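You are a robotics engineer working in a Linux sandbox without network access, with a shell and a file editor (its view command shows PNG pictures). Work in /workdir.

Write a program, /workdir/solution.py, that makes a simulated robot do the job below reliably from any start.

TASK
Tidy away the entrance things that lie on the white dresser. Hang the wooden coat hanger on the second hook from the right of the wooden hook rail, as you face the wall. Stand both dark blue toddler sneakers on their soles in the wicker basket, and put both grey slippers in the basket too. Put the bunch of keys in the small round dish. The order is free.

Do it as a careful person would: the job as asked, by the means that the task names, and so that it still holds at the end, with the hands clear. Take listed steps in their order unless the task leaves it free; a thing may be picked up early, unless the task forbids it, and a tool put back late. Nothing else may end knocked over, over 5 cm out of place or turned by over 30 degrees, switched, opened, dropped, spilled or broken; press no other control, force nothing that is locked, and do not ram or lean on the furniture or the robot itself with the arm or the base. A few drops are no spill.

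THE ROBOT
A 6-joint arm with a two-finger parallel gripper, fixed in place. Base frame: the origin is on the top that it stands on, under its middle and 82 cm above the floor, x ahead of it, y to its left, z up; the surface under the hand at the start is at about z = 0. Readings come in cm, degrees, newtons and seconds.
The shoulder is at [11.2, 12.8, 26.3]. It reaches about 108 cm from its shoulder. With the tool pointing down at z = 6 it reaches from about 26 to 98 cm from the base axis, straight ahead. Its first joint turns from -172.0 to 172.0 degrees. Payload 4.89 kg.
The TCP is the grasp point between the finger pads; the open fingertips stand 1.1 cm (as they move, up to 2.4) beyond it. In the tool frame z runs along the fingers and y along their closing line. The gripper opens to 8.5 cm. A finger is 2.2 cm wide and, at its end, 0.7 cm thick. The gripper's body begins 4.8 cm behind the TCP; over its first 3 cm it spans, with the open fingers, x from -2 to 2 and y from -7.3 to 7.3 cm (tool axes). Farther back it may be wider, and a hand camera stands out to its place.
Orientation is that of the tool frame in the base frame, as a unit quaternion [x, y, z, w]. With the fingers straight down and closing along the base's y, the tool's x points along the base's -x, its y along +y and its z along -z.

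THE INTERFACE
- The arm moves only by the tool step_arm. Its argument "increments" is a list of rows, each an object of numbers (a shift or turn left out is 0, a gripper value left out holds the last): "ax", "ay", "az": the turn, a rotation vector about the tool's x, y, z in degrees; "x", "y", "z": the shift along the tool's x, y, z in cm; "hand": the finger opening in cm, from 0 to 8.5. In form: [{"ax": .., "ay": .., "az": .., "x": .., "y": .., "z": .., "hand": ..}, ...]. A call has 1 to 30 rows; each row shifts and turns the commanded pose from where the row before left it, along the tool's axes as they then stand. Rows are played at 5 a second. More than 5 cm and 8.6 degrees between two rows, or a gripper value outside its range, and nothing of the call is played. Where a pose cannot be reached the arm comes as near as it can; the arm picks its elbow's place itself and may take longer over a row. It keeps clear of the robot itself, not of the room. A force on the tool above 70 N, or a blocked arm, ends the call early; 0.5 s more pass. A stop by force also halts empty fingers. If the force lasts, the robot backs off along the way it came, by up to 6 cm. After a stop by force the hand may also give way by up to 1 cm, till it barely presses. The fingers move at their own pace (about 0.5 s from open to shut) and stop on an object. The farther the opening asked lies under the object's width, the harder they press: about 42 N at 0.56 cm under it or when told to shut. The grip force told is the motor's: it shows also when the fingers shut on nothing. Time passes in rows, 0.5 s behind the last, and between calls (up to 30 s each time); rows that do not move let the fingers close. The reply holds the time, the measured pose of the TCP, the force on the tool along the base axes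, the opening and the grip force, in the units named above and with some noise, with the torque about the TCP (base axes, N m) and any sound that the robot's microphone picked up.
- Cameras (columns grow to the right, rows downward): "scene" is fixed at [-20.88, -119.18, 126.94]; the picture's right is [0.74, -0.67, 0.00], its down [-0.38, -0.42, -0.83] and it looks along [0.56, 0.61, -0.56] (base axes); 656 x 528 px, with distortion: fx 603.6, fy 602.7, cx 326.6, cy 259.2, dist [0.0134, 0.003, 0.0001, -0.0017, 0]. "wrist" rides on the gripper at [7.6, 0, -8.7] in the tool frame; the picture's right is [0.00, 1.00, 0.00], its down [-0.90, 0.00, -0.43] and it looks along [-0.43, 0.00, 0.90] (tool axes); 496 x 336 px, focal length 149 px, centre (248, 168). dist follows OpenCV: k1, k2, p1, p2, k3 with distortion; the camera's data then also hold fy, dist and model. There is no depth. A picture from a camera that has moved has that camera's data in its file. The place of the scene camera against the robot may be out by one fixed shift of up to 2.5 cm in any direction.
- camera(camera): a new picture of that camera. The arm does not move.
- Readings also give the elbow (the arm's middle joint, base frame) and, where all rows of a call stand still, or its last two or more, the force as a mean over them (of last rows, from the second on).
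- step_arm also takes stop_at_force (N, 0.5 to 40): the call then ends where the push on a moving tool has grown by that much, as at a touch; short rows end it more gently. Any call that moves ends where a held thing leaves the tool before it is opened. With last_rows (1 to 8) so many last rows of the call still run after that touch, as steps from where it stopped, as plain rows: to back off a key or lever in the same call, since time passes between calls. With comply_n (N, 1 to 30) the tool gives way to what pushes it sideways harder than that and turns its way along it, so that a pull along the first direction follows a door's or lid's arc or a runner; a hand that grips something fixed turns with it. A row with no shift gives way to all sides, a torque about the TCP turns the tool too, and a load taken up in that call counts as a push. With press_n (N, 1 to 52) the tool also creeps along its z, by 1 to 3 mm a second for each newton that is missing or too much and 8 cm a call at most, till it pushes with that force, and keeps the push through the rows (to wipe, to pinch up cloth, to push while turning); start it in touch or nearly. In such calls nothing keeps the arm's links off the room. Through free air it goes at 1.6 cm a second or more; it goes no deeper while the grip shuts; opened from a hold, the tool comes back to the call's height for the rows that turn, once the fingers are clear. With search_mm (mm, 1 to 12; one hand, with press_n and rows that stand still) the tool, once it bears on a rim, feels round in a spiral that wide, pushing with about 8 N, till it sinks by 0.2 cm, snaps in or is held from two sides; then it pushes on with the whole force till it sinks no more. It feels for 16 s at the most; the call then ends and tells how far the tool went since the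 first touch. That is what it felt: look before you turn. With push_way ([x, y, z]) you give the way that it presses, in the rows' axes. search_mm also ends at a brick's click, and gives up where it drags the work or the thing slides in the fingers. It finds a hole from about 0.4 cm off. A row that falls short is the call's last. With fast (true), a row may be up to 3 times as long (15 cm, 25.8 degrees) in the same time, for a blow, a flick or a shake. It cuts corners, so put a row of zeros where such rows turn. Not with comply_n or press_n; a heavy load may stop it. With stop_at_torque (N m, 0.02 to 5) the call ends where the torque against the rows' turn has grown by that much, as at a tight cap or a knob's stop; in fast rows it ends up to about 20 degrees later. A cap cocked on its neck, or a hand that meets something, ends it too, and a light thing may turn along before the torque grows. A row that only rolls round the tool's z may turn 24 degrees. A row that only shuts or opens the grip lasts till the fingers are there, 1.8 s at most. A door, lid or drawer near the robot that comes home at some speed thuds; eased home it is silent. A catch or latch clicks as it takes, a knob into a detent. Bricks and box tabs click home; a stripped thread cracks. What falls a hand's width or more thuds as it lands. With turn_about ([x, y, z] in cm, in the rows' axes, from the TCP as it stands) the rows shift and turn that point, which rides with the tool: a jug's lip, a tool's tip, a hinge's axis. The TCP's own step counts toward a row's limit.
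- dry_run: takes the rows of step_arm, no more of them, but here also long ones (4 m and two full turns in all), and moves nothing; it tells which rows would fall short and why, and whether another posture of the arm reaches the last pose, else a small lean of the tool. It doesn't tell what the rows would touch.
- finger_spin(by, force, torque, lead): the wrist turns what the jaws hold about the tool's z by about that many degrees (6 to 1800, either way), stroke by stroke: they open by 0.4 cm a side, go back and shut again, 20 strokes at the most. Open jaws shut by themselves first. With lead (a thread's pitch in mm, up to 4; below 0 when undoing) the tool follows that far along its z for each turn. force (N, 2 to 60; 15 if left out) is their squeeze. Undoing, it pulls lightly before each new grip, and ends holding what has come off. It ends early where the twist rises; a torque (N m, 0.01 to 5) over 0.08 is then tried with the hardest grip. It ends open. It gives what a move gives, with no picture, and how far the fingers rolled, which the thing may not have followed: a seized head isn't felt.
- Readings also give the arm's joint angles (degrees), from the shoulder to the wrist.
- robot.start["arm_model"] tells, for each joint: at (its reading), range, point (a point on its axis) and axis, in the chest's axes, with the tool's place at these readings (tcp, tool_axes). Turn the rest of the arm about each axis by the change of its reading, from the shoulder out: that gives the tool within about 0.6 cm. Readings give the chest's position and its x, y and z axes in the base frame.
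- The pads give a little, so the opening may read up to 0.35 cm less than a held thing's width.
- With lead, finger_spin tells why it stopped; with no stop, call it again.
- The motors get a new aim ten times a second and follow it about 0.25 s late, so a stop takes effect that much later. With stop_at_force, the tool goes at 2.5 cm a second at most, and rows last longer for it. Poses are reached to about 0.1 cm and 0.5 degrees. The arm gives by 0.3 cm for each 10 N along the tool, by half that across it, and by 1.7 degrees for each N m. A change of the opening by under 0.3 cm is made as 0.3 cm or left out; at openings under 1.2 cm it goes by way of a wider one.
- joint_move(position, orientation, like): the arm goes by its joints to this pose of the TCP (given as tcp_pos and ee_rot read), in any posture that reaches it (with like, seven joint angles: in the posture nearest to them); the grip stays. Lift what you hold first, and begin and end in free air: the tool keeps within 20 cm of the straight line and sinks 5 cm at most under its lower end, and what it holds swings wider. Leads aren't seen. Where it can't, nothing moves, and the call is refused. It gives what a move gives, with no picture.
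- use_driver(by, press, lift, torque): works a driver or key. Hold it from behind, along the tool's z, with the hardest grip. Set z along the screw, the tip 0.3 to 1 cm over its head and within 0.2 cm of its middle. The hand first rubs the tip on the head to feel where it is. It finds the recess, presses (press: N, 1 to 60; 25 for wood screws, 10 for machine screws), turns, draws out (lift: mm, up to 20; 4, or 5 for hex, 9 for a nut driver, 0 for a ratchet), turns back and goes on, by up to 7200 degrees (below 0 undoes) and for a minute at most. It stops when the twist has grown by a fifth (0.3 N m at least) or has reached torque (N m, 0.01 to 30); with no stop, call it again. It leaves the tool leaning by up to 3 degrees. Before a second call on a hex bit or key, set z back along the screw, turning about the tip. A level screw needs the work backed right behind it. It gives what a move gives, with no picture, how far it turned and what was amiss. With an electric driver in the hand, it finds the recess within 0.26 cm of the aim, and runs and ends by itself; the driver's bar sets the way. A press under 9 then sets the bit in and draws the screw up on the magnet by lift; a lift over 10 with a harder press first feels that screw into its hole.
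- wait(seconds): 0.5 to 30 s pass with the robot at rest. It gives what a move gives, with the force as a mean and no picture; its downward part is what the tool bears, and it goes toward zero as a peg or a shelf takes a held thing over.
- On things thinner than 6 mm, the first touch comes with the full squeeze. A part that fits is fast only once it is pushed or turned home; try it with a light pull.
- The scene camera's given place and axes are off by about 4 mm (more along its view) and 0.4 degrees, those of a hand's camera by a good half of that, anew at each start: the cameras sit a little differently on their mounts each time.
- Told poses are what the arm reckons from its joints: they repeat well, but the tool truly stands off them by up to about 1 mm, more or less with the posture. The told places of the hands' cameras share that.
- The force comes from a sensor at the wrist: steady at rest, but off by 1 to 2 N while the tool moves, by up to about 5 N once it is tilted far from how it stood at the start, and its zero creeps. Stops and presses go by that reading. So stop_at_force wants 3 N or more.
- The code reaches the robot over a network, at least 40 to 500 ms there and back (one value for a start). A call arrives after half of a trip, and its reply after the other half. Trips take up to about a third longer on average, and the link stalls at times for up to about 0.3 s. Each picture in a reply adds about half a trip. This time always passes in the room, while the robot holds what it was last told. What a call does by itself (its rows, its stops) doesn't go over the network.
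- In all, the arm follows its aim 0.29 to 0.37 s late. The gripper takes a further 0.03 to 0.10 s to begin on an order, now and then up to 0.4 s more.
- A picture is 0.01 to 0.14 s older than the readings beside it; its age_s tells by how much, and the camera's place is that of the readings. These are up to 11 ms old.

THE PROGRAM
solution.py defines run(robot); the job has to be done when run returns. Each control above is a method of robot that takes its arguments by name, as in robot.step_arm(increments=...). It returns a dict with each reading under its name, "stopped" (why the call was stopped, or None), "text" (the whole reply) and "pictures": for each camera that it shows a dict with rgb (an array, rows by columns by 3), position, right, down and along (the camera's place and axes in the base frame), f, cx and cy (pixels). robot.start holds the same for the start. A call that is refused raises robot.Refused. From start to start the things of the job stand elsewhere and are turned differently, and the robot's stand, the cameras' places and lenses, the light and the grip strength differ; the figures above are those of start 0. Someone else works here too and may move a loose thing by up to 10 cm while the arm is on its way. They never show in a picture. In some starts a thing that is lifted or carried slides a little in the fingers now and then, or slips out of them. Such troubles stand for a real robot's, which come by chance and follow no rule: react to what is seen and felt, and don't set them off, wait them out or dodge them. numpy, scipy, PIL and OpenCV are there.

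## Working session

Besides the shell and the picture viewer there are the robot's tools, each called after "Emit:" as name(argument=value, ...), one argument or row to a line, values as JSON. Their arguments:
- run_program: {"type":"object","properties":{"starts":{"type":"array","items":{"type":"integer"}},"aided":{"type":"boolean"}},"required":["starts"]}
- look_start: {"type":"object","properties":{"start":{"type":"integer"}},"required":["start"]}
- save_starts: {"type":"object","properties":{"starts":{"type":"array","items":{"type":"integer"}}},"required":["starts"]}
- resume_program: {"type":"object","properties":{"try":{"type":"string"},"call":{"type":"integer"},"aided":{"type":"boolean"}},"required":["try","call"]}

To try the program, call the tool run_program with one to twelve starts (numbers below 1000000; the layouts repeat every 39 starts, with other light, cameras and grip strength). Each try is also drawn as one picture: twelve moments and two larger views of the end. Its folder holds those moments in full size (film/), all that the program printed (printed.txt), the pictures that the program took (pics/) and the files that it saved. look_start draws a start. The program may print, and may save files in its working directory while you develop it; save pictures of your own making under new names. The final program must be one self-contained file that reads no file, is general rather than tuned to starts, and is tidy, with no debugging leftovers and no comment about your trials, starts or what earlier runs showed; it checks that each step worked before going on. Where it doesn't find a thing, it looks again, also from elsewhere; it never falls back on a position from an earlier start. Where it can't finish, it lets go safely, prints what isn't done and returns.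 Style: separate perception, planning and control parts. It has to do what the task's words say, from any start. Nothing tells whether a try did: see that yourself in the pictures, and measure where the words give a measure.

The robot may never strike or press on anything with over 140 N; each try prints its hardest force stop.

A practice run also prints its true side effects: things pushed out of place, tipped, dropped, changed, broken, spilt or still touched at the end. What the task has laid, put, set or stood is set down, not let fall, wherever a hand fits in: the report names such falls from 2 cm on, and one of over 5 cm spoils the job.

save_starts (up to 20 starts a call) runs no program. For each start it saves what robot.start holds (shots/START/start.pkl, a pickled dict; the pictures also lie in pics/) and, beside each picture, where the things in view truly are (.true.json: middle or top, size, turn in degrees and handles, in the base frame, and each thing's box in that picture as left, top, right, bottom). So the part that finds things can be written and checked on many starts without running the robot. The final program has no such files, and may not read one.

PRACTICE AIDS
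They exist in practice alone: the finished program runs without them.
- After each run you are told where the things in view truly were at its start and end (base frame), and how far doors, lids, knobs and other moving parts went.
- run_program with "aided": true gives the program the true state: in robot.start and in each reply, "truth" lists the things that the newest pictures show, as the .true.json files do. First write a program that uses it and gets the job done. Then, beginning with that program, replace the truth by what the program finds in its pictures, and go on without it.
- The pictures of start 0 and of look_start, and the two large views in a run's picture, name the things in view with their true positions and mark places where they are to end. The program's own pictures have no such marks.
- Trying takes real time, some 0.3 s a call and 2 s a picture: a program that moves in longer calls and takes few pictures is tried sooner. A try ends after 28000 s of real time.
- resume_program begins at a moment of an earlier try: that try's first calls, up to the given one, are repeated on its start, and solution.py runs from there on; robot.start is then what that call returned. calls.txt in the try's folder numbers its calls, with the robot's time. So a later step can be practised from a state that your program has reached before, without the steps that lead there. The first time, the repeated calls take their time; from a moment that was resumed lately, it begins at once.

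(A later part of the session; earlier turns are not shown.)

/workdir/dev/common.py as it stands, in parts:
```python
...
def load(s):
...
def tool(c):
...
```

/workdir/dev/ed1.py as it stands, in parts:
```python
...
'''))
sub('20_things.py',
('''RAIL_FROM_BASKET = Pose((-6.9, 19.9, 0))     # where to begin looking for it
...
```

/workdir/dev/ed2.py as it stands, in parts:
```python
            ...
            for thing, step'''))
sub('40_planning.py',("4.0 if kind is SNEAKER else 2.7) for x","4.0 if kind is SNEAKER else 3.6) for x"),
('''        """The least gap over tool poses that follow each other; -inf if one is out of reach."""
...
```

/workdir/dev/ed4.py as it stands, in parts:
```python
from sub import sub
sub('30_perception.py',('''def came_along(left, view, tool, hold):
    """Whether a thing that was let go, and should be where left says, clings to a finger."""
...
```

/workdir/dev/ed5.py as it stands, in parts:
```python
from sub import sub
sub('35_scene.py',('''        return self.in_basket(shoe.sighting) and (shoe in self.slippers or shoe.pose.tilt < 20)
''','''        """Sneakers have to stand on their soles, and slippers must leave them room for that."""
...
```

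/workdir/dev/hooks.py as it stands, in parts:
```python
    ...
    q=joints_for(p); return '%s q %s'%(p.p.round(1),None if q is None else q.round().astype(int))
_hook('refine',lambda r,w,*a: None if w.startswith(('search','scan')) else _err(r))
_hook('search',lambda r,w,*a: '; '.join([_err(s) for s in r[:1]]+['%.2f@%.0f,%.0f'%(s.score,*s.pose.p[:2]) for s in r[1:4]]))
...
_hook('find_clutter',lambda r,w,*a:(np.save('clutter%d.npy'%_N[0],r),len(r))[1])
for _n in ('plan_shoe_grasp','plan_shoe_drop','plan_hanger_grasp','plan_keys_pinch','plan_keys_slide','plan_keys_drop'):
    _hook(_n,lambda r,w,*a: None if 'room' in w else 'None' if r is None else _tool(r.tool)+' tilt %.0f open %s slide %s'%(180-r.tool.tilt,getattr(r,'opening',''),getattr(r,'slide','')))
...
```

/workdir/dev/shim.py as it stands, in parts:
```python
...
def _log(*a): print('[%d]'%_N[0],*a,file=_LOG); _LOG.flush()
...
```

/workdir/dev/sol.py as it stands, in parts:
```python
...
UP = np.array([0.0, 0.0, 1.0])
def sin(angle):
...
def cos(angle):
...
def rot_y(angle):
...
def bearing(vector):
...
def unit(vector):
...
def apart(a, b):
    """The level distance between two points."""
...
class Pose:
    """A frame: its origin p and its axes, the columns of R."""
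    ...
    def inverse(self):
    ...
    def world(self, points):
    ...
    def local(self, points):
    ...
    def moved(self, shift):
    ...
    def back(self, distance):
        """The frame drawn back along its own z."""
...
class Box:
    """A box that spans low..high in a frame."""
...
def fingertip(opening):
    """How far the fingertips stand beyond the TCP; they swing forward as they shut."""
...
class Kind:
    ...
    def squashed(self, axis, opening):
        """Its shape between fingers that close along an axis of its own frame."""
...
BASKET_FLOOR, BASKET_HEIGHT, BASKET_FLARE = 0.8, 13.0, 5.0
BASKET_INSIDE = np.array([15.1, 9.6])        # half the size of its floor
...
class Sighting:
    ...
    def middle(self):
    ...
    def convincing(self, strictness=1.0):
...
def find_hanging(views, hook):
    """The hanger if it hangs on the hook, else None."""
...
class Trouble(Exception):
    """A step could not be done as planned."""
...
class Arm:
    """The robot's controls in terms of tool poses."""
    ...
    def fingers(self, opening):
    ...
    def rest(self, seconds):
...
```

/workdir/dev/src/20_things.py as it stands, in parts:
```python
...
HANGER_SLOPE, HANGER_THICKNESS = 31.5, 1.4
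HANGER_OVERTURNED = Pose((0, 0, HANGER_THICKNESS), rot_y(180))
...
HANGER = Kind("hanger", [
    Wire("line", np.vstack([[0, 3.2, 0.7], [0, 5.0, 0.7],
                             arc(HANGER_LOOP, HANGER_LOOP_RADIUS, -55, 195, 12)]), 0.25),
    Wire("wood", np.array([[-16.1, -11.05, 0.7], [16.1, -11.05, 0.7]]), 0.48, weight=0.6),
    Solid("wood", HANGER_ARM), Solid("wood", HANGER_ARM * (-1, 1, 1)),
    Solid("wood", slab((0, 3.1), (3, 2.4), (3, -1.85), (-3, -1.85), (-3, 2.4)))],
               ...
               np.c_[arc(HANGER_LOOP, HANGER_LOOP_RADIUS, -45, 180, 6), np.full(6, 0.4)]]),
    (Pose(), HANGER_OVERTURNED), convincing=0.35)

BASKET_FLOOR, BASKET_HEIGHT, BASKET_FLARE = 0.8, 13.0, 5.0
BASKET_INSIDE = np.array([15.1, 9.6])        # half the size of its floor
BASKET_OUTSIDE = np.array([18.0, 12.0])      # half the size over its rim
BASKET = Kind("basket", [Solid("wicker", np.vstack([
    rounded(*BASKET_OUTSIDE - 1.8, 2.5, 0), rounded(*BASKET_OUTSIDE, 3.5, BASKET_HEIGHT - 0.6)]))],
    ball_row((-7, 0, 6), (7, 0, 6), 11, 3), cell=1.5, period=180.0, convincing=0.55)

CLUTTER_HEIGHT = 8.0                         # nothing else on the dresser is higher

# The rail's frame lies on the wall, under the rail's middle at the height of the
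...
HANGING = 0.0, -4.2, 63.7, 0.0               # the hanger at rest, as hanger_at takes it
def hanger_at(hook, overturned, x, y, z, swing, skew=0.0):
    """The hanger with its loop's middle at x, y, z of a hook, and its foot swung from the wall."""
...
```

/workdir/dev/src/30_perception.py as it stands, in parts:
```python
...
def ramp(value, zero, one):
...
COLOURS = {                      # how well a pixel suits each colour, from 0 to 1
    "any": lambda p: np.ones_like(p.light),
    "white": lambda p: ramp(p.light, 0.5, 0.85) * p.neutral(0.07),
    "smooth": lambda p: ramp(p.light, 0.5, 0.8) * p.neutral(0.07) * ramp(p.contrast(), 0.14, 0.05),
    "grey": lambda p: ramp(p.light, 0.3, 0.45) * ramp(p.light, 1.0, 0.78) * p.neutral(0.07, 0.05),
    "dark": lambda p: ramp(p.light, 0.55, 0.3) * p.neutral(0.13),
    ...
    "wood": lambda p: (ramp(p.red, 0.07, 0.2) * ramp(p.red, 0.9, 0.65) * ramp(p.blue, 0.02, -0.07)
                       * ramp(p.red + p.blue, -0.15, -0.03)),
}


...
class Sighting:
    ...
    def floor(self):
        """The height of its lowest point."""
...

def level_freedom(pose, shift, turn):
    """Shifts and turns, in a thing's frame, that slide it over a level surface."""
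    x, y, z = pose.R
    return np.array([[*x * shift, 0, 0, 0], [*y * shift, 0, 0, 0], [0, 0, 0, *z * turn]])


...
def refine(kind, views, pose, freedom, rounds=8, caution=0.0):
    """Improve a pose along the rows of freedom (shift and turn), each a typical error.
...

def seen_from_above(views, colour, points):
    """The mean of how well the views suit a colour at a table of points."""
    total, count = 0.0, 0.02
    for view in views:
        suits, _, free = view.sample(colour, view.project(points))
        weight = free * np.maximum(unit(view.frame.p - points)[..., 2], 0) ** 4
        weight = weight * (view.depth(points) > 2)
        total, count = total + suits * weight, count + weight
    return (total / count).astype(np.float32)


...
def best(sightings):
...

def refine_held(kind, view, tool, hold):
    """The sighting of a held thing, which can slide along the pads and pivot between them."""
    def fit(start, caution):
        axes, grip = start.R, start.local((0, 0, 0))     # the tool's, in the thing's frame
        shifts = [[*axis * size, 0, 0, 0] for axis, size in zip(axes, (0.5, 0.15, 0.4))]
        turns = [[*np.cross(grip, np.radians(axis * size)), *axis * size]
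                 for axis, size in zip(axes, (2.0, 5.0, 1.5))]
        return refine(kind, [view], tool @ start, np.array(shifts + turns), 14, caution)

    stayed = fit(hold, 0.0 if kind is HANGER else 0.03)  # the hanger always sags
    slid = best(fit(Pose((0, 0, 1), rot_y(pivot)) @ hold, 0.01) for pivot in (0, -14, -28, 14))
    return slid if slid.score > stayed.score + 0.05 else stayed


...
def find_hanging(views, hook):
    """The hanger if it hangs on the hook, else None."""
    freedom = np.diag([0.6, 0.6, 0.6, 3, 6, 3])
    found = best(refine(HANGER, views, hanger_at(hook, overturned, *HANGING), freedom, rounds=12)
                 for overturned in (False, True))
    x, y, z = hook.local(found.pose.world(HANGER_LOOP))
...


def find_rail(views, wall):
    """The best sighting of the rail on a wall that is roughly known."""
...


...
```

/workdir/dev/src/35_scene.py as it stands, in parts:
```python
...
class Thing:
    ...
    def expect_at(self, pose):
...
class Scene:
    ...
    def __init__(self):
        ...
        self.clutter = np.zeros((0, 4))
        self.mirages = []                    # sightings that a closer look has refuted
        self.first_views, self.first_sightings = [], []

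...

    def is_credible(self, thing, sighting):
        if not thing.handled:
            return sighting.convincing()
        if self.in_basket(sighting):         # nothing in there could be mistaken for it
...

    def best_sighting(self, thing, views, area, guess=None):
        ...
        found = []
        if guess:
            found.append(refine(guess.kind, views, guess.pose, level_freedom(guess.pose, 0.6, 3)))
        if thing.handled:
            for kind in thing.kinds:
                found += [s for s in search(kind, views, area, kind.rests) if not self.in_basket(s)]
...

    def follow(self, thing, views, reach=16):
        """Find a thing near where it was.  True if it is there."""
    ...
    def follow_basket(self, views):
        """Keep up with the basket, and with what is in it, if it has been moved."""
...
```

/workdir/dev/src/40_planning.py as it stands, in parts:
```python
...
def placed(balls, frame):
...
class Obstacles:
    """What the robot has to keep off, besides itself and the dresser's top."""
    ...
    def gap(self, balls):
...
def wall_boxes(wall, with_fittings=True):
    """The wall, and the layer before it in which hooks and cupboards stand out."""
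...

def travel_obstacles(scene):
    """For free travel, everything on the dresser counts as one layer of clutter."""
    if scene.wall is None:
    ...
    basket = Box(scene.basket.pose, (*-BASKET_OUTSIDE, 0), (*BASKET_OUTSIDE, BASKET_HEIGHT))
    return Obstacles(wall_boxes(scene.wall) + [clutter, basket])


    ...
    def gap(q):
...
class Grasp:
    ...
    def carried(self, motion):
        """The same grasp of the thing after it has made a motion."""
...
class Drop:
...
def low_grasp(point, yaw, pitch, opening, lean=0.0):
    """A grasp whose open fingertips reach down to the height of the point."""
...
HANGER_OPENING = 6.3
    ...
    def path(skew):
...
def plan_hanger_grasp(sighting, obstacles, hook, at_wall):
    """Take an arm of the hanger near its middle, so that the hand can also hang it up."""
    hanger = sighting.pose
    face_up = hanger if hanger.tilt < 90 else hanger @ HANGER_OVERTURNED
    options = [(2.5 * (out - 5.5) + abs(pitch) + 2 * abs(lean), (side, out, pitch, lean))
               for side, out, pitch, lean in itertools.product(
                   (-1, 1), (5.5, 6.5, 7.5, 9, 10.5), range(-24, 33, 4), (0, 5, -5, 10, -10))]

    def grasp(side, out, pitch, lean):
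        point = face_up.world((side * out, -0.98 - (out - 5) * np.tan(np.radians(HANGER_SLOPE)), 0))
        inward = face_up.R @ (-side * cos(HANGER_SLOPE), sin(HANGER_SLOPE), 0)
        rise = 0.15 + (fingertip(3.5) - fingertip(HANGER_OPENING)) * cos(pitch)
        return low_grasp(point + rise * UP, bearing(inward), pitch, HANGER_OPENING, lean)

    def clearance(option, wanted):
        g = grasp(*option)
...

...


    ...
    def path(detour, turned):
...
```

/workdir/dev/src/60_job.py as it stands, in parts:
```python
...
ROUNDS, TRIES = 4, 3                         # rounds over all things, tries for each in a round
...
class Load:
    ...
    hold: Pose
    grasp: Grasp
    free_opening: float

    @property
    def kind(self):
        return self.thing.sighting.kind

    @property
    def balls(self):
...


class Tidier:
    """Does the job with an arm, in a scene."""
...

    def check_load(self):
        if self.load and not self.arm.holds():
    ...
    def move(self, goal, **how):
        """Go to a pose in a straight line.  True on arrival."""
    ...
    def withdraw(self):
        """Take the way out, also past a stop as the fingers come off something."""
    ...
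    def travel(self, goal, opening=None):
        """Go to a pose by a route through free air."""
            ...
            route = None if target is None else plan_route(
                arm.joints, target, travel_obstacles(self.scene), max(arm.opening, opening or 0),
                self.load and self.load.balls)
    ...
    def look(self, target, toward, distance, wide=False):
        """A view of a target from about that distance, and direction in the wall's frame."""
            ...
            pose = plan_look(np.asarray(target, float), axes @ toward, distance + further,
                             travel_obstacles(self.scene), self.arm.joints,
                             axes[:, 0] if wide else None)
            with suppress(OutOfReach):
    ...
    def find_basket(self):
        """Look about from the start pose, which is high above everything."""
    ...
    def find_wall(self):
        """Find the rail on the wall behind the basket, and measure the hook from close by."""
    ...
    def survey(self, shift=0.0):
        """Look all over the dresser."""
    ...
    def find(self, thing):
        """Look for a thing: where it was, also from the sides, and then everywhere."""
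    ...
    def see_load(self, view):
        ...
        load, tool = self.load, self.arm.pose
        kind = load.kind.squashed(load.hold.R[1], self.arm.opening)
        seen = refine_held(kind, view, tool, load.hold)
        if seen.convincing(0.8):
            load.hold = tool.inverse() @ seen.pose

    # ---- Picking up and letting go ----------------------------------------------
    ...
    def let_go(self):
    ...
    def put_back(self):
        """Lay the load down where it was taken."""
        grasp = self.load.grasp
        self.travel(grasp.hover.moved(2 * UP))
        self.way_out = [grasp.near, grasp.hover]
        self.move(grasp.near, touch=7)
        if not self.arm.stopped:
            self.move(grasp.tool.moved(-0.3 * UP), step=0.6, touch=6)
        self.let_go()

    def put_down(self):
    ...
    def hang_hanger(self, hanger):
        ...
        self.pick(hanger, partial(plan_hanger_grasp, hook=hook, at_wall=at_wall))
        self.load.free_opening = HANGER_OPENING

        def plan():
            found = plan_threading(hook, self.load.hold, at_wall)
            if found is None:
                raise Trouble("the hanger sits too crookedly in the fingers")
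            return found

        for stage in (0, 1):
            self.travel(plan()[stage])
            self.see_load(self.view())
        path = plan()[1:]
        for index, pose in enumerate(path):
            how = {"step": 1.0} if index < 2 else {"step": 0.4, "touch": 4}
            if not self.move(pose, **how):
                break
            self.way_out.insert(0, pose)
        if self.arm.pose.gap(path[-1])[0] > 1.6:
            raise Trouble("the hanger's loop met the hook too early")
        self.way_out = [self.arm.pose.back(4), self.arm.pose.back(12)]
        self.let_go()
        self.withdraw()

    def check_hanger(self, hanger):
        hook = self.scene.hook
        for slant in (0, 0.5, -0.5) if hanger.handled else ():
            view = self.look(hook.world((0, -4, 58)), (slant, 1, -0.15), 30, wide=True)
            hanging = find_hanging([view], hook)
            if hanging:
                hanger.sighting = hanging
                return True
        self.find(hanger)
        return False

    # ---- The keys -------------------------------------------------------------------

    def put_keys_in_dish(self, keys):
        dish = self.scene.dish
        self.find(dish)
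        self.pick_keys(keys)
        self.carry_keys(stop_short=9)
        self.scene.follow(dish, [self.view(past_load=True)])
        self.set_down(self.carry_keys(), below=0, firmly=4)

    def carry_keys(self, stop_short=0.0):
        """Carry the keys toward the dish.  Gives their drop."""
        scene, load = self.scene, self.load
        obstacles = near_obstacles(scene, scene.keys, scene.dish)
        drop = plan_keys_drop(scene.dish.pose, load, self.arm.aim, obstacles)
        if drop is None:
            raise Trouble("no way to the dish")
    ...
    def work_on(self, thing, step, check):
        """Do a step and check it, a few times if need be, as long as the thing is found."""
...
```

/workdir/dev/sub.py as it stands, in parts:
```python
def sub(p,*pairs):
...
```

View /workdir/out/a.png

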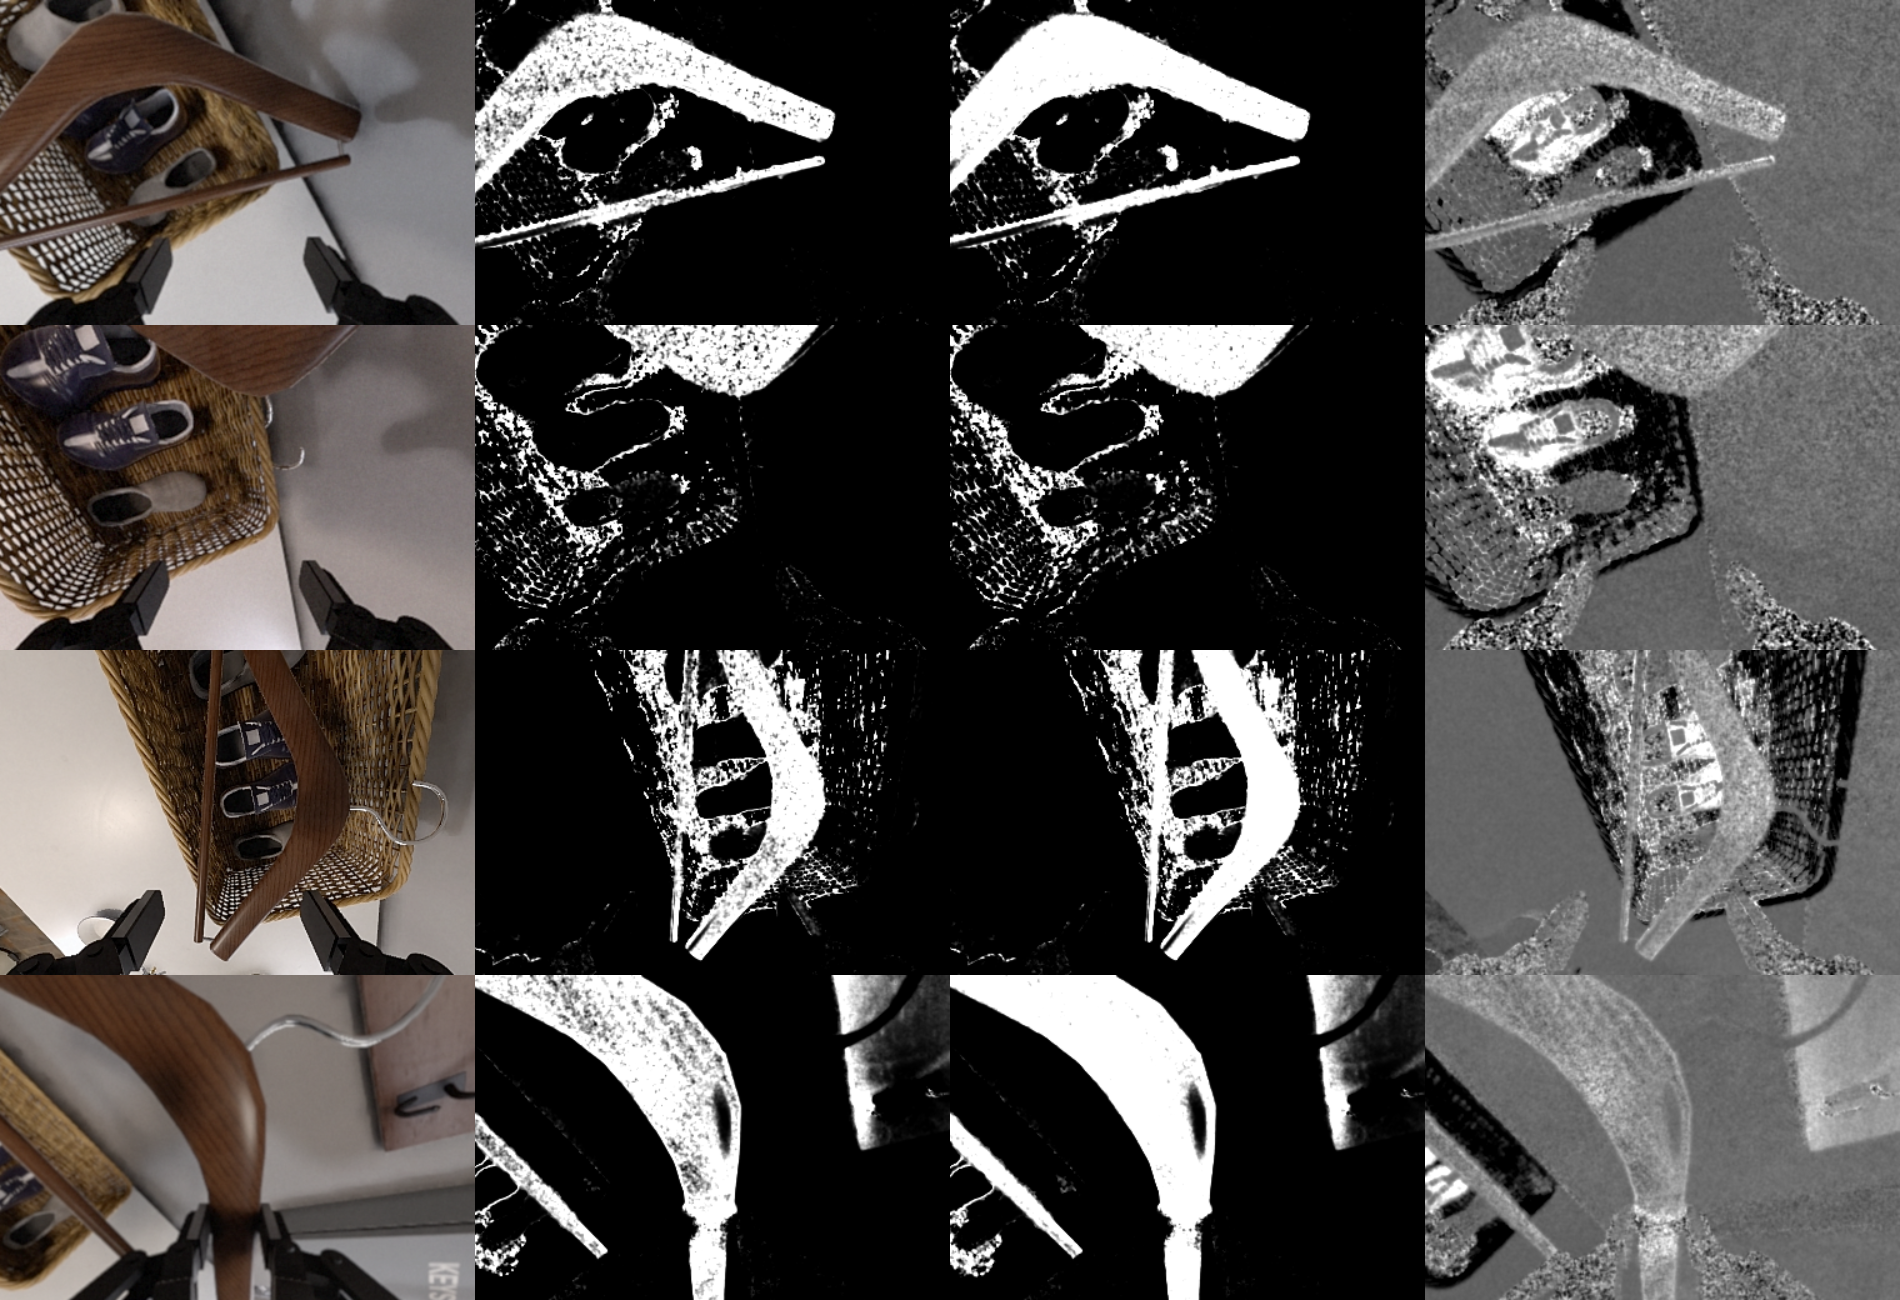

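```bash
cd /workdir/dev; cp -r src src_v3; cat sub.py; cat x_fall.py; cat > e1.py <<'E'
from sub import sub
sub('20_things.py',
('''    (Pose(), HANGER_OVERTURNED), convincing=0.35)
''','''    (Pose(), HANGER_OVERTURNED), convincing=0.35)
HANGER_CLOSE_UP = replace(HANGER, pieces=[replace(HANGER.pieces[0], radius=0.3, weight=3.0),
                                          *HANGER.pieces[1:]])        # its wire counts for more


def hanger_arm(out):
    """The middle of the hanger's arm, so far out to one side."""
    drop = (np.abs(out) - 5) * np.tan(np.radians(HANGER_SLOPE))
    return np.stack(np.broadcast_arrays(out, np.minimum(-0.98 - drop, 0.6), 0.7), -1)

'''))
sub('30_perception.py',
('''def refine_held(kind, view, tool, hold):
    """The sighting of a held thing, which can slide along the pads and pivot between them."""
    def fit(start, caution):
        axes, grip = start.R, start.local((0, 0, 0))     # the tool's, in the thing's frame
        shifts = [[*axis * size, 0, 0, 0] for axis, size in zip(axes, (0.5, 0.15, 0.4))]
        turns = [[*np.cross(grip, np.radians(axis * size)), *axis * size]
                 for axis, size in zip(axes, (2.0, 5.0, 1.5))]
        return refine(kind, [view], tool @ start, np.array(shifts + turns), 14, caution)

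    stayed = fit(hold, 0.0 if kind is HANGER else 0.03)  # the hanger always sags
    slid = best(fit(Pose((0, 0, 1), rot_y(pivot)) @ hold, 0.01) for pivot in (0, -14, -28, 14))
    return slid if slid.score > stayed.score + 0.05 else stayed
''','''def held_freedom(hold, pads, shifts, turns):
    """How a held thing may shift along the tool's axes, and turn about a point between the pads."""
    grip = hold.local(pads)
    return np.array([[*axis * size, 0, 0, 0] for axis, size in zip(hold.R, shifts)]
                    + [[*np.cross(grip, np.radians(axis * size)), *axis * size]
                       for axis, size in zip(hold.R, turns)])


def see_held_shoe(kind, view, tool, hold):
    """The sighting of a held shoe, which can slide along the pads and pivot between them."""
    def fit(start, caution):
        freedom = held_freedom(start, (0, 0, 0), (0.5, 0.15, 0.4), (2.0, 5.0, 1.5))
        return refine(kind, [view], tool @ start, freedom, 14, caution)

    stayed = fit(hold, 0.03)
    slid = best(fit(Pose((0, 0, 1), rot_y(pivot)) @ hold, 0.01) for pivot in (0, -14, -28, 14))
    return slid if slid.score > stayed.score + 0.05 else stayed


def see_held_hanger(view, tool, taken):
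    """The sighting of the held hanger, which sags about the place where it was taken."""
    pads = Pose((0, 0, 2))
    starts = [pads @ Pose(R=rot_y(pivot)) @ pads.inverse() @ taken for pivot in range(-60, 25, 6)]
    return best(refine(HANGER_CLOSE_UP, [view], tool @ start,
                       held_freedom(start, pads.p, (0.4, 0.2, 0.3), (4, 3, 2.5)), rounds=12)
                for start in starts)
'''),
('''def find_rail(''','''def search_fallen_hanger(views, area, height=36):
    """Sightings of the hanger however it lies or leans, from where several views all show wood.

    Pairs of such places are tried as twin points of its two arms.
    """
    grid = area.floor(1.0)
    wood = np.pad([seen_from_above(views, "grain", grid + z * UP, steepness=1) for z in range(height)], 1)
    corner = area.frame @ Pose(np.subtract(area.low, 1))
    places = np.argwhere(wood > 0.75 * wood.max())[:, ::-1]
    a, b = np.random.default_rng(0).choice(places, (2, 20000))
    span = np.linalg.norm(a - b, axis=1)
    a, b, span = (values[(span > 14) & (span < 34)][:4000] for values in (a, b, span))
    if not len(span):
        return []
    across = np.repeat(unit(a - b), 24, 0)
    turns = Rotation.from_rotvec(across * np.resize(np.arange(0, 360, 15), len(across))[:, None], True)
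    upward = turns.apply(unit(np.cross(across, (0.01, 0.02, 1))))
    axes = np.stack([across, upward, np.cross(across, upward)], -1)
    origins = np.repeat((a + b) / 2, 24, 0) - np.einsum(
        "nij,nj->ni", axes, np.repeat(hanger_arm(span / 2) * (0, 1, 1), 24, 0))
    shape = np.vstack([hanger_arm(np.linspace(-17, 17, 18)), np.linspace(*HANGER.pieces[1].points, 9)])
    cells = np.rint(shape @ axes.transpose(0, 2, 1) + origins[:, None]).astype(int)
    scores = wood[tuple(cells[..., ::-1].clip(0, np.subtract(wood.shape, 1)).T)].mean(0)
    starts = []
    for index in np.argsort(-scores)[:300]:
        pose = corner @ Pose(origins[index], axes[index])
        if all(cdist(pose.world(shape), other.world(shape)).min(1).max() > 4 for other in starts):
            starts.append(pose)
    return [refine(HANGER, views, pose @ rest, ANY_WAY, rounds=14)
            for pose in starts[:5] for rest in HANGER.rests]


def find_rail('''),
('''def seen_from_above(views, colour, points):''','''def seen_from_above(views, colour, points, steepness=4):'''),
('''[..., 2], 0) ** 4''','''[..., 2], 0) ** steepness'''),
('''    freedom = np.diag([0.6, 0.6, 0.6, 3, 6, 3])
    found = best(refine(HANGER, views, hanger_at(hook, overturned, *HANGING), freedom, rounds=12)''',
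'''    found = best(refine(HANGER, views, hanger_at(hook, overturned, *HANGING), ANY_WAY, rounds=12)'''),
('''def level_freedom(''','''ANY_WAY = np.diag([0.6, 0.6, 0.6, 4, 4, 3])  # shifts and turns of a thing that rests on no surface


def level_freedom('''),
('''                       * ramp(p.red + p.blue, -0.15, -0.03)),
''','''                       * ramp(p.red + p.blue, -0.15, -0.03)),
    "grain": lambda p: COLOURS["wood"](p) * ramp(p.red + 0.75 * p.blue, 0.02, 0.12),
'''))
sub('40_planning.py',
('''    hanger = sighting.pose
    face_up = hanger if hanger.tilt < 90 else hanger @ HANGER_OVERTURNED
    options = [(2.5 * (out - 5.5) + abs(pitch) + 2 * abs(lean), (side, out, pitch, lean))
               for side, out, pitch, lean in itertools.product(
                   (-1, 1), (5.5, 6.5, 7.5, 9, 10.5), range(-24, 33, 4), (0, 5, -5, 10, -10))]

    def grasp(side, out, pitch, lean):
        point = face_up.world((side * out, -0.98 - (out - 5) * np.tan(np.radians(HANGER_SLOPE)), 0))
        inward = face_up.R @ (-side * cos(HANGER_SLOPE), sin(HANGER_SLOPE), 0)
        rise = 0.15 + (fingertip(3.5) - fingertip(HANGER_OPENING)) * cos(pitch)
        return low_grasp(point + rise * UP, bearing(inward), pitch, HANGER_OPENING, lean)
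''','''    hanger = sighting.pose
    faces = [face for face in (hanger, hanger @ HANGER_OVERTURNED) if face.tilt < 120]
    options = [(2.5 * (out - 5.5) + abs(pitch) + 2 * abs(lean), (face, side * out, pitch, lean))
               for face, side, out, pitch, lean in itertools.product(
                   faces, (-1, 1), (5.5, 6.5, 7.5, 9, 10.5), range(-40, 41, 4), (0, 5, -5, 10, -10))]

    def grasp(face, out, pitch, lean):
        point = hanger_arm(out) * (1, 1, 0)
        deeper = np.clip(face.world(point)[2] - 2.0, 0, 1.0)         # where there is room under it
        point[2] = 0.15 + (fingertip(3.5) - fingertip(HANGER_OPENING)) * cos(pitch) - deeper
        inward = HANGER_SLOPE if out < 0 else 180 - HANGER_SLOPE
        return low_grasp(point, inward, pitch, HANGER_OPENING, lean).carried(face)
'''),
('''    return Obstacles(wall_boxes(scene.wall) + [clutter, basket])''',
'''    return Obstacles(wall_boxes(scene.wall) + [clutter, basket] + scene.keep_out)'''))
E
python3 e1.py; grep -n "refine_held\|see_load" src/*.py
```

```text
def sub(p,*pairs):
    p='/workdir/dev/src/'+p; s=open(p).read()
    for a,b in pairs:
        assert s.count(a)==1,(p,a,s.count(a))
        s=s.replace(a,b)
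    open(p,'w').write(s)


# ---------------- practice only: let things fall on purpose ----------------
_FALLS={'sneaker':2,'slipper':2,'hanger':0,'keys':0}
_ONLY_SHOES=True
_rng=np.random.default_rng(1); _left={}; _T=[None]; _budget=[None]
_init=Tidier.__init__
def _init2(s,r):
    global _rng
    _init(s,r); _T[0]=s; _rng=np.random.default_rng(int(abs(r.start['pictures']['wrist']['rgb'].astype(int).sum()))%100000)
Tidier.__init__=_init2
_play0=Arm._play
def _play1(s,poses,opening=None,touch=None):
    t=_T[0]
    if t is None or t.load is None: _budget[0]=None
    elif _left.setdefault(t.load.thing,_FALLS[t.load.thing.name])>0 and touch is None and opening is None:
        if _budget[0] is None: _budget[0]=_rng.uniform(6,32)
        for i,(a,b) in enumerate(zip([s.aim,*poses],poses)):
            _budget[0]-=a.gap(b)[0]
            if _budget[0]<0:
                _left[t.load.thing]-=1; _budget[0]=None
                if i: _play0(s,poses[:i])
                _play0(s,(poses[i:i+3]+[poses[-1]]*3)[:3] if i+3>len(poses) else poses[i:i+3],8.5)
                s.rest(1.0); s.fingers(0); _log('FALL',t.load.thing.name,s.pose.p.round(1)); return False
    return _play0(s,poses,opening,touch)
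Arm._play=_play1
if _ONLY_SHOES:
    def _tidy(s):
        s.find_basket(); s.find_wall(); s.survey()
        for _ in range(2):
            for shoe in s.scene.shoes:
                if not shoe.done: s.work_on(shoe,s.stow_shoe,s.check_shoe)
    Tidier.tidy=_tidy
src/60_job.py:166:    def see_load(self, view):
src/60_job.py:170:        seen = refine_held(kind, view, tool, load.hold)
src/60_job.py:204:        self.see_load(self.view())
src/60_job.py:297:            self.see_load(self.view(picture))
src/60_job.py:344:            self.see_load(self.view())
```

```bash
cd /workdir/dev; cat > e2.py <<'E'
from sub import sub
sub('35_scene.py',
('''        self.mirages = []  ''','''        self.keep_out = []                   # boxes in which a fallen thing may stand
        self.mirages = []  '''),
('''    def is_credible(self, thing, sighting):
        if not thing.handled:
''','''    def cuts_basket(self, sighting):
        """Whether the thing would have to pass through the basket's side to lie there."""
        points = self.basket.pose.local(sighting.balls[:, :3])
        inside = (np.abs(points[:, :2]) < BASKET_INSIDE + 0.5).all(1)
        return inside.any() and not inside.all() and points[:, 2].max() < BASKET_HEIGHT - 3

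    def is_credible(self, thing, sighting):
        if self.cuts_basket(sighting):
            return False
        if not thing.handled:
'''),
('''        if guess:
            found.append(refine(guess.kind, views, guess.pose, level_freedom(guess.pose, 0.6, 3)))
        if thing.handled:
''','''        if guess and thing is self.hanger and guess.middle[2] > 1.5:
            found.append(refine(HANGER, views, guess.pose, ANY_WAY / 2, caution=0.02))
        elif guess:
            found.append(refine(guess.kind, views, guess.pose, level_freedom(guess.pose, 0.6, 3)))
        if thing.handled and thing is self.hanger and len(views) > 2:
            found += [s for s in search_fallen_hanger(views, area) if s.middle[2] > 1.5]
        if thing.handled:
'''))
sub('40_planning.py',
('''def travel_obstacles(scene):
    """For free travel, everything on the dresser counts as one layer of clutter."""''',
'''def travel_obstacles(scene, held=None):
    """For free travel, all that lies on the dresser counts as one layer of clutter."""'''),
('''    return Obstacles(wall_boxes(scene.wall) + [clutter, basket] + scene.keep_out)''',
'''    obstacles = Obstacles(wall_boxes(scene.wall) + [clutter, basket] + scene.keep_out)
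    if scene.hanger.sighting and held is not scene.hanger:
        obstacles.balls = scene.hanger.sighting.balls
    return obstacles'''))
sub('60_job.py',
('''    grasp: Grasp
    free_opening: float

    @property
    def kind''','''    grasp: Grasp
    free_opening: float

    def __post_init__(self):
        self.first_hold = self.hold

    @property
    def kind'''),
('''    def check_load(self):''','''    @property
    def obstacles(self):
        return travel_obstacles(self.scene, self.load and self.load.thing)

    def check_load(self):'''),
('''arm.joints, target, travel_obstacles(self.scene), max''','''arm.joints, target, self.obstacles, max'''),
('''                             travel_obstacles(self.scene), self.arm.joints,
                             axes[:, 0] if wide else None)''','''                             self.obstacles, self.arm.joints, axes[:, 0] if wide else None)'''),
('''        kind = load.kind.squashed(load.hold.R[1], self.arm.opening)
        seen = refine_held(kind, view, tool, load.hold)
        if seen.convincing(0.8):
            load.hold = tool.inverse() @ seen.pose
''','''        if load.kind is HANGER:
            seen = see_held_hanger(view, tool, load.first_hold)
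        else:
            seen = see_held_shoe(load.kind.squashed(load.hold.R[1], self.arm.opening),
                                 view, tool, load.hold)
        if seen.convincing(0.8):
            load.hold = tool.inverse() @ seen.pose
'''),
('''        grasp = self.load.grasp
        self.travel(grasp.hover.moved(2 * UP))
        self.way_out = [grasp.near, grasp.hover]
        self.move(grasp.near, touch=7)
        if not self.arm.stopped:
''','''        grasp = self.load.grasp
        balls = placed(self.load.balls, grasp.hover)
        above = grasp.hover.moved(max(BASKET_HEIGHT + 2 - (balls[:, 2] - balls[:, 3]).min(), 0) * UP)
        if apart(self.arm.aim.p, grasp.tool.p) > 6:
            self.travel(above)
        self.way_out = [grasp.near, grasp.hover]
        if self.move(grasp.near, touch=7):
'''),
('''        self.load.free_opening = HANGER_OPENING

        def plan():
''','''        self.load.free_opening = HANGER_OPENING
        if self.load.first_hold.gap(self.load.hold)[1] > 30 and not hanger.handled:
            raise Trouble("the hanger has sagged in the fingers")
        if not any(self.thread_hanger(hook, at_wall) for _ in range(TRIES)):
            raise Trouble("the hanger's loop did not come to rest on the hook")
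        self.way_out = [self.arm.pose.back(4), self.arm.pose.back(12)]
        self.let_go()
        self.withdraw()

    def thread_hanger(self, hook, at_wall):
        """Lead the hanger's loop over the hook and lower it.  True if the hook bears it."""
        def plan():
'''),
('''        path = plan()[1:]
        for index, pose in enumerate(path):
            how = {"step": 1.0} if index < 2 else {"step": 0.4, "touch": 4}
            if not self.move(pose, **how):
                break
            self.way_out.insert(0, pose)
        if self.arm.pose.gap(path[-1])[0] > 1.6:
            raise Trouble("the hanger's loop met the hook too early")
        self.way_out = [self.arm.pose.back(4), self.arm.pose.back(12)]
        self.let_go()
        self.withdraw()
''','''        path = plan()[1:]
        for index, pose in enumerate([*path, path[-1].moved(-1.8 * UP)]):
            how = {"step": 1.0} if index < 2 else {"step": 0.4, "touch": 4}
            if not self.move(pose, **how):
                return self.arm.pose.gap(path[-1])[0] < 1.9
            self.way_out.insert(0, pose)
        return False
'''),
('''    def check_hanger(self, hanger):
        hook = self.scene.hook
        for slant in (0, 0.5, -0.5) if hanger.handled else ():
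            view = self.look(hook.world((0, -4, 58)), (slant, 1, -0.15), 30, wide=True)
            hanging = find_hanging([view], hook)
            if hanging:
                hanger.sighting = hanging
                return True
        self.find(hanger)
        return False
''','''    def check_hanger(self, hanger):
        hook = self.scene.hook
        for slant in (0, 0.5, -0.5) if hanger.handled else ():
            view = self.look(hook.world((0, -4, 58)), (slant, 1, -0.15), 30, wide=True)
            hanging = find_hanging([view], hook)
            if hanging:
                hanger.sighting = hanging
                return True
        if not (hanger.handled and hanger.sighting and self.find_fallen_hanger(hanger)):
            self.find(hanger)
        return False

    def find_fallen_hanger(self, hanger):
        """It may stand or lean on something, so look from high up and from several sides."""
        scene = self.scene
        x, y, _ = scene.wall.local(hanger.pose.p)
        place = Pose(scene.wall.world((x, min(y, -16), 0)))
        hanger.expect_at(place)
        scene.keep_out = [Box(place, (-28, -28, 0), (28, 28, 33))]
        views = [self.look(place.world(10 * UP), toward, 40, wide=True)
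                 for toward in ((0, 0.2, -1), (0.5, 0.3, -1), (0, 0.9, -1), (-0.5, 0.3, -1))]
        scene.keep_out = []
        scene.follow_basket(views)
        if not scene.follow(hanger, views, reach=36):
            hanger.sighting = None
        return hanger.sighting is not None
'''))
E
python3 e2.py; cat > x_drop.py <<'E'


# ---------------- practice only: let the hanger fall on purpose ----------------
_DROPS=[3]
_rng=np.random.default_rng(1); _T=[None]; _budget=[None]
_init=Tidier.__init__
def _init2(s,r):
    global _rng
    _init(s,r); _T[0]=s; _rng=np.random.default_rng(int(abs(r.start['pictures']['wrist']['rgb'].astype(int).sum()))%100000)
Tidier.__init__=_init2
_play0=Arm._play
def _play1(s,poses,opening=None,touch=None):
    t=_T[0]
    if t is None or t.load is None or t.load.kind is not HANGER: _budget[0]=None
    elif _DROPS[0]>0 and opening is None:
        if _budget[0] is None: _budget[0]=_rng.uniform(25,75) if s.aim.p[2]<6 else _rng.uniform(20,50)
        for i,(a,b) in enumerate(zip([s.aim,*poses],poses)):
            _budget[0]-=a.gap(b)[0]
            if _budget[0]<0 or t.scene.hook.local(b.p)[1]>-13 and b.p[2]>55:
                _DROPS[0]-=1; _budget[0]=None
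                if i: _play0(s,poses[:i])
                _play0(s,[s.aim]*2,6)
                s.rest(1.0)
                if abs(s.aim.R[2,1])>.5: _play0(s,[s.aim.back(3),s.aim.back(6)])
                s.rest(1.0); s.fingers(0); _log('FALL',t.scene.wall.local(s.pose.p).round(1)); return False
    return _play0(s,poses,opening,touch)
Arm._play=_play1
def _tidy(s):
    s.find_basket(); s.find_wall(); s.survey()
    for shoe in s.scene.shoes: s.work_on(shoe,s.stow_shoe,s.check_shoe)
    for _ in range(2):
        if not s.scene.hanger.done: s.work_on(s.scene.hanger,s.hang_hanger,s.check_hanger)
Tidier.tidy=_tidy
E
cat build.sh; sed -i "s/'plan_shoe_grasp','plan_shoe_drop'/'plan_shoe_grasp','plan_shoe_drop'/; s/_hook('refine',lambda r,w,\*a: None if w.startswith(('search','scan')) else _err(r))/_hook('refine',lambda r,w,*a: None if w.startswith(('search<','best<see_held','fit<','best<measure','best<find_rail')) else _err(r))\nfor _n in ('see_held_hanger','see_held_shoe'): _hook(_n,lambda r,w,*a:_err(r))\n_hook('measure_wall',lambda r,w,*a:_err(Sighting(RAIL,r,1,1)))/" hooks.py; ./build.sh x_drop.py; python3 -c "import sol"
```

```text
#!/bin/sh
cd /workdir/dev
if [ "$1" = final ]; then cat src/*.py > ../solution.py
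elif [ "$1" = debug ]; then cat src/*.py shim.py hooks.py > ../solution.py
else cat src/*.py $1 shim.py hooks.py > ../solution.py; fi
cat src/*.py > sol.py
python3 -c "import ast;ast.parse(open('/workdir/solution.py').read())"
```

Emit:
run_program(
  starts=[6,10,17,21],
  aided=true,
)

```text
start 6: the program ran to its end; ended at 469 s after 214 calls; force stops 0; side effects: none; picture: runs/023_start6/film.png
truly, at the start (base frame, cm): wooden hanger middle [95.1, 47.4, 0.7], turned -3.0 degrees; fourth hook rail hook top [54.0, 54.4, 66.8], turned 0.0 degrees; right toddler sneaker middle [42.2, -4.0, 3.6], turned -54.0 degrees; basket top [47.0, 40.0, 0.8], turned 0.0 degrees; left toddler sneaker middle [51.8, 13.9, 3.6], turned -108.0 degrees; left kids slipper middle [69.6, 17.8, 2.3], turned -137.0 degrees; right kids slipper middle [73.6, 0.6, 2.2], turned -109.0 degrees; bunch of keys middle [83.4, 22.2, 0.3], turned 36.0 degrees; key dish top [99.9, 0.2, 0.8], turned -50.0 degrees
truly, at the end (base frame, cm): wooden hanger middle [54.1, 55.4, 55.3], turned 5.0 degrees; fourth hook rail hook top [54.0, 54.4, 66.8], turned 0.0 degrees; right toddler sneaker middle [42.5, 42.5, 4.4], turned -88.0 degrees; left toddler sneaker middle [49.2, 43.2, 4.4], turned -83.0 degrees; left kids slipper middle [34.1, 41.8, 3.1], turned -88.0 degrees; right kids slipper middle [57.1, 44.0, 3.0], turned -80.0 degrees; bunch of keys middle [83.4, 22.3, 0.3], turned 35.0 degrees; key dish top [99.9, 0.2, 0.8], turned -50.0 degrees
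truly, parts that move: key cabinet door turns from 0 (shut) to 105 (open) degrees: 0 at the start, 0 to 0 on the way, 0 at the end; top right hall dresser drawer slides from 0 (shut) to 633 (open) mm: 0 at the start, 0 to 0 on the way, 0 at the end
Trouble: the hanger slipped out of the fingers.
Trouble: the hanger slipped out of the fingers.
Not done: keys.

start 10: the program ran to its end; ended at 764 s after 275 calls; force stops 0; side effects: spare hanger was dropped, not set down; picture: runs/023_start10/film.png
truly, at the start (base frame, cm): wooden hanger middle [105.2, -33.5, 0.7], turned -45.0 degrees; fourth hook rail hook top [90.8, -6.8, 66.8], turned -45.0 degrees; right toddler sneaker middle [54.0, -19.1, 3.6], turned 161.0 degrees; basket top [75.7, -12.0, 0.8], turned -45.0 degrees; left toddler sneaker middle [37.2, -30.1, 3.6], turned 153.0 degrees; left kids slipper middle [49.0, -45.9, 2.3], turned 9.0 degrees; right kids slipper middle [83.9, -44.0, 2.2], turned 156.0 degrees; bunch of keys middle [75.6, -62.3, 0.3], turned -95.0 degrees; key dish top [63.8, -70.7, 0.8], turned 154.0 degrees
truly, at the end (base frame, cm): wooden hanger middle [76.7, -34.9, 8.6], turned 18.0 degrees; fourth hook rail hook top [90.8, -6.8, 66.8], turned -45.0 degrees; right toddler sneaker middle [71.6, -7.6, 4.4], turned -140.0 degrees; basket top [75.7, -12.0, 0.8], turned -45.0 degrees; left toddler sneaker middle [78.1, -14.3, 4.4], turned -136.0 degrees; left kids slipper middle [67.3, -4.1, 3.1], turned 41.0 degrees; right kids slipper middle [84.2, -19.1, 3.0], turned -132.0 degrees; bunch of keys middle [75.6, -62.3, 0.3], turned -95.0 degrees; key dish top [63.8, -70.7, 0.8], turned 154.0 degrees
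truly, parts that move: top right hall dresser drawer slides from 0 (shut) to 633 (open) mm: 0 at the start, 0 to 0 on the way, 0 at the end; key cabinet door turns from 0 (shut) to 105 (open) degrees: 0 at the start, 0 to 0 on the way, 0 at the end
Trouble: the hanger slipped out of the fingers.
Trouble: the hanger slipped out of the fingers.
Trouble: the hanger slipped out of the fingers.
Trouble: no way to take the hanger.
Trouble: no way to take the hanger.
Trouble: no way to take the hanger.
Not done: hanger, keys.

start 17: the program ran to its end; ended at 670 s after 290 calls; force stops 0; side effects: basket was pushed out of place; spare hanger was dropped, not set down; picture: runs/023_start17/film.png
truly, at the start (base frame, cm): wooden hanger middle [97.5, 52.6, 0.7], turned 6.0 degrees; fourth hook rail hook top [64.0, 59.4, 66.8], turned 0.0 degrees; right toddler sneaker middle [37.0, 2.3, 3.6], turned 69.0 degrees; basket top [57.0, 45.0, 0.8], turned 0.0 degrees; left toddler sneaker middle [54.9, 4.5, 3.6], turned 87.0 degrees; left kids slipper middle [77.5, 24.7, 2.3], turned 16.0 degrees; right kids slipper middle [74.3, 3.3, 2.2], turned 101.0 degrees; bunch of keys middle [111.0, 9.8, 0.3], turned -50.0 degrees; key dish top [100.3, -5.4, 0.8], turned 87.0 degrees
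truly, at the end (base frame, cm): wooden hanger middle [35.8, 26.7, 2.6], turned -27.0 degrees; fourth hook rail hook top [64.0, 59.4, 66.8], turned 0.0 degrees; right toddler sneaker middle [59.2, 52.8, 4.4], turned 72.0 degrees; basket top [57.0, 52.5, 0.8], turned 0.0 degrees; left toddler sneaker middle [53.5, 53.0, 4.4], turned 88.0 degrees; left kids slipper middle [46.1, 52.6, 3.1], turned 89.0 degrees; right kids slipper middle [67.6, 53.9, 3.0], turned 94.0 degrees; bunch of keys middle [111.0, 9.8, 0.3], turned -50.0 degrees; key dish top [100.3, -5.4, 0.8], turned 87.0 degrees; hat basket middle [57.0, 52.5, 6.5], turned 0.0 degrees
truly, parts that move: key cabinet door turns from 0 (shut) to 105 (open) degrees: 0 at the start, 0 to 0 on the way, 0 at the end; top right hall dresser drawer slides from 0 (shut) to 633 (open) mm: 0 at the start, 0 to 0 on the way, 0 at the end; key cabinet lock turns from 0 (shut) to 90 (open) degrees: 0 at the start, 0 to 0 on the way, 0 at the end
Trouble: the hanger has sagged in the fingers.
Trouble: the hanger slipped out of the fingers.
Trouble: the hanger slipped out of the fingers.
Trouble: no way to take the hanger.
Trouble: the hanger slipped out of the fingers.
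Trouble: the hanger slipped out of the fingers.
Not done: hanger, keys.

start 21: the program ran to its end; ended at 740 s after 317 calls; force stops 0; side effects: none; picture: runs/023_start21/film.png
truly, at the start (base frame, cm): wooden hanger middle [98.1, -26.4, 0.7], turned -45.0 degrees; fourth hook rail hook top [83.7, 0.3, 66.8], turned -45.0 degrees; right toddler sneaker middle [39.5, -7.6, 3.6], turned -88.0 degrees; basket top [68.6, -4.9, 0.8], turned -45.0 degrees; left toddler sneaker middle [30.0, -25.0, 3.6], turned -138.0 degrees; left kids slipper middle [38.4, -37.3, 2.3], turned -102.0 degrees; right kids slipper middle [56.6, -25.3, 2.2], turned -21.0 degrees; bunch of keys middle [82.9, -40.8, 0.3], turned 110.0 degrees; key dish top [72.6, -73.1, 0.8], turned -101.0 degrees
truly, at the end (base frame, cm): wooden hanger middle [62.6, -29.6, 0.7], turned -80.0 degrees; fourth hook rail hook top [83.7, 0.3, 66.8], turned -45.0 degrees; right toddler sneaker middle [66.3, -2.4, 4.4], turned -138.0 degrees; basket top [68.6, -4.9, 0.8], turned -45.0 degrees; left toddler sneaker middle [71.8, -7.8, 4.4], turned -136.0 degrees; left kids slipper middle [76.8, -12.5, 3.1], turned -134.0 degrees; right kids slipper middle [59.6, 3.1, 3.0], turned 48.0 degrees; bunch of keys middle [82.9, -40.8, 0.3], turned 110.0 degrees; key dish top [72.6, -73.1, 0.8], turned -101.0 degrees
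truly, parts that move: key cabinet door turns from 0 (shut) to 105 (open) degrees: 0 at the start, 0 to 0 on the way, 0 at the end; top right hall dresser drawer slides from 0 (shut) to 633 (open) mm: 0 at the start, 0 to 0 on the way, 0 at the end; key cabinet lock turns from 0 (shut) to 90 (open) degrees: 0 at the start, 0 to 0 on the way, 0 at the end; middle right hall dresser drawer slides from 0 (shut) to 633 (open) mm: 0 at the start, 0 to 0 on the way, 0 at the end
Trouble: the hanger has sagged in the fingers.
Trouble: the hanger slipped out of the fingers.
Trouble: the hanger sits too crookedly in the fingers.
Trouble: the hanger sits too crookedly in the fingers.
Trouble: the hanger sits too crookedly in the fingers.
Trouble: the hanger sits too crookedly in the fingers.
Not done: hanger, keys.
```

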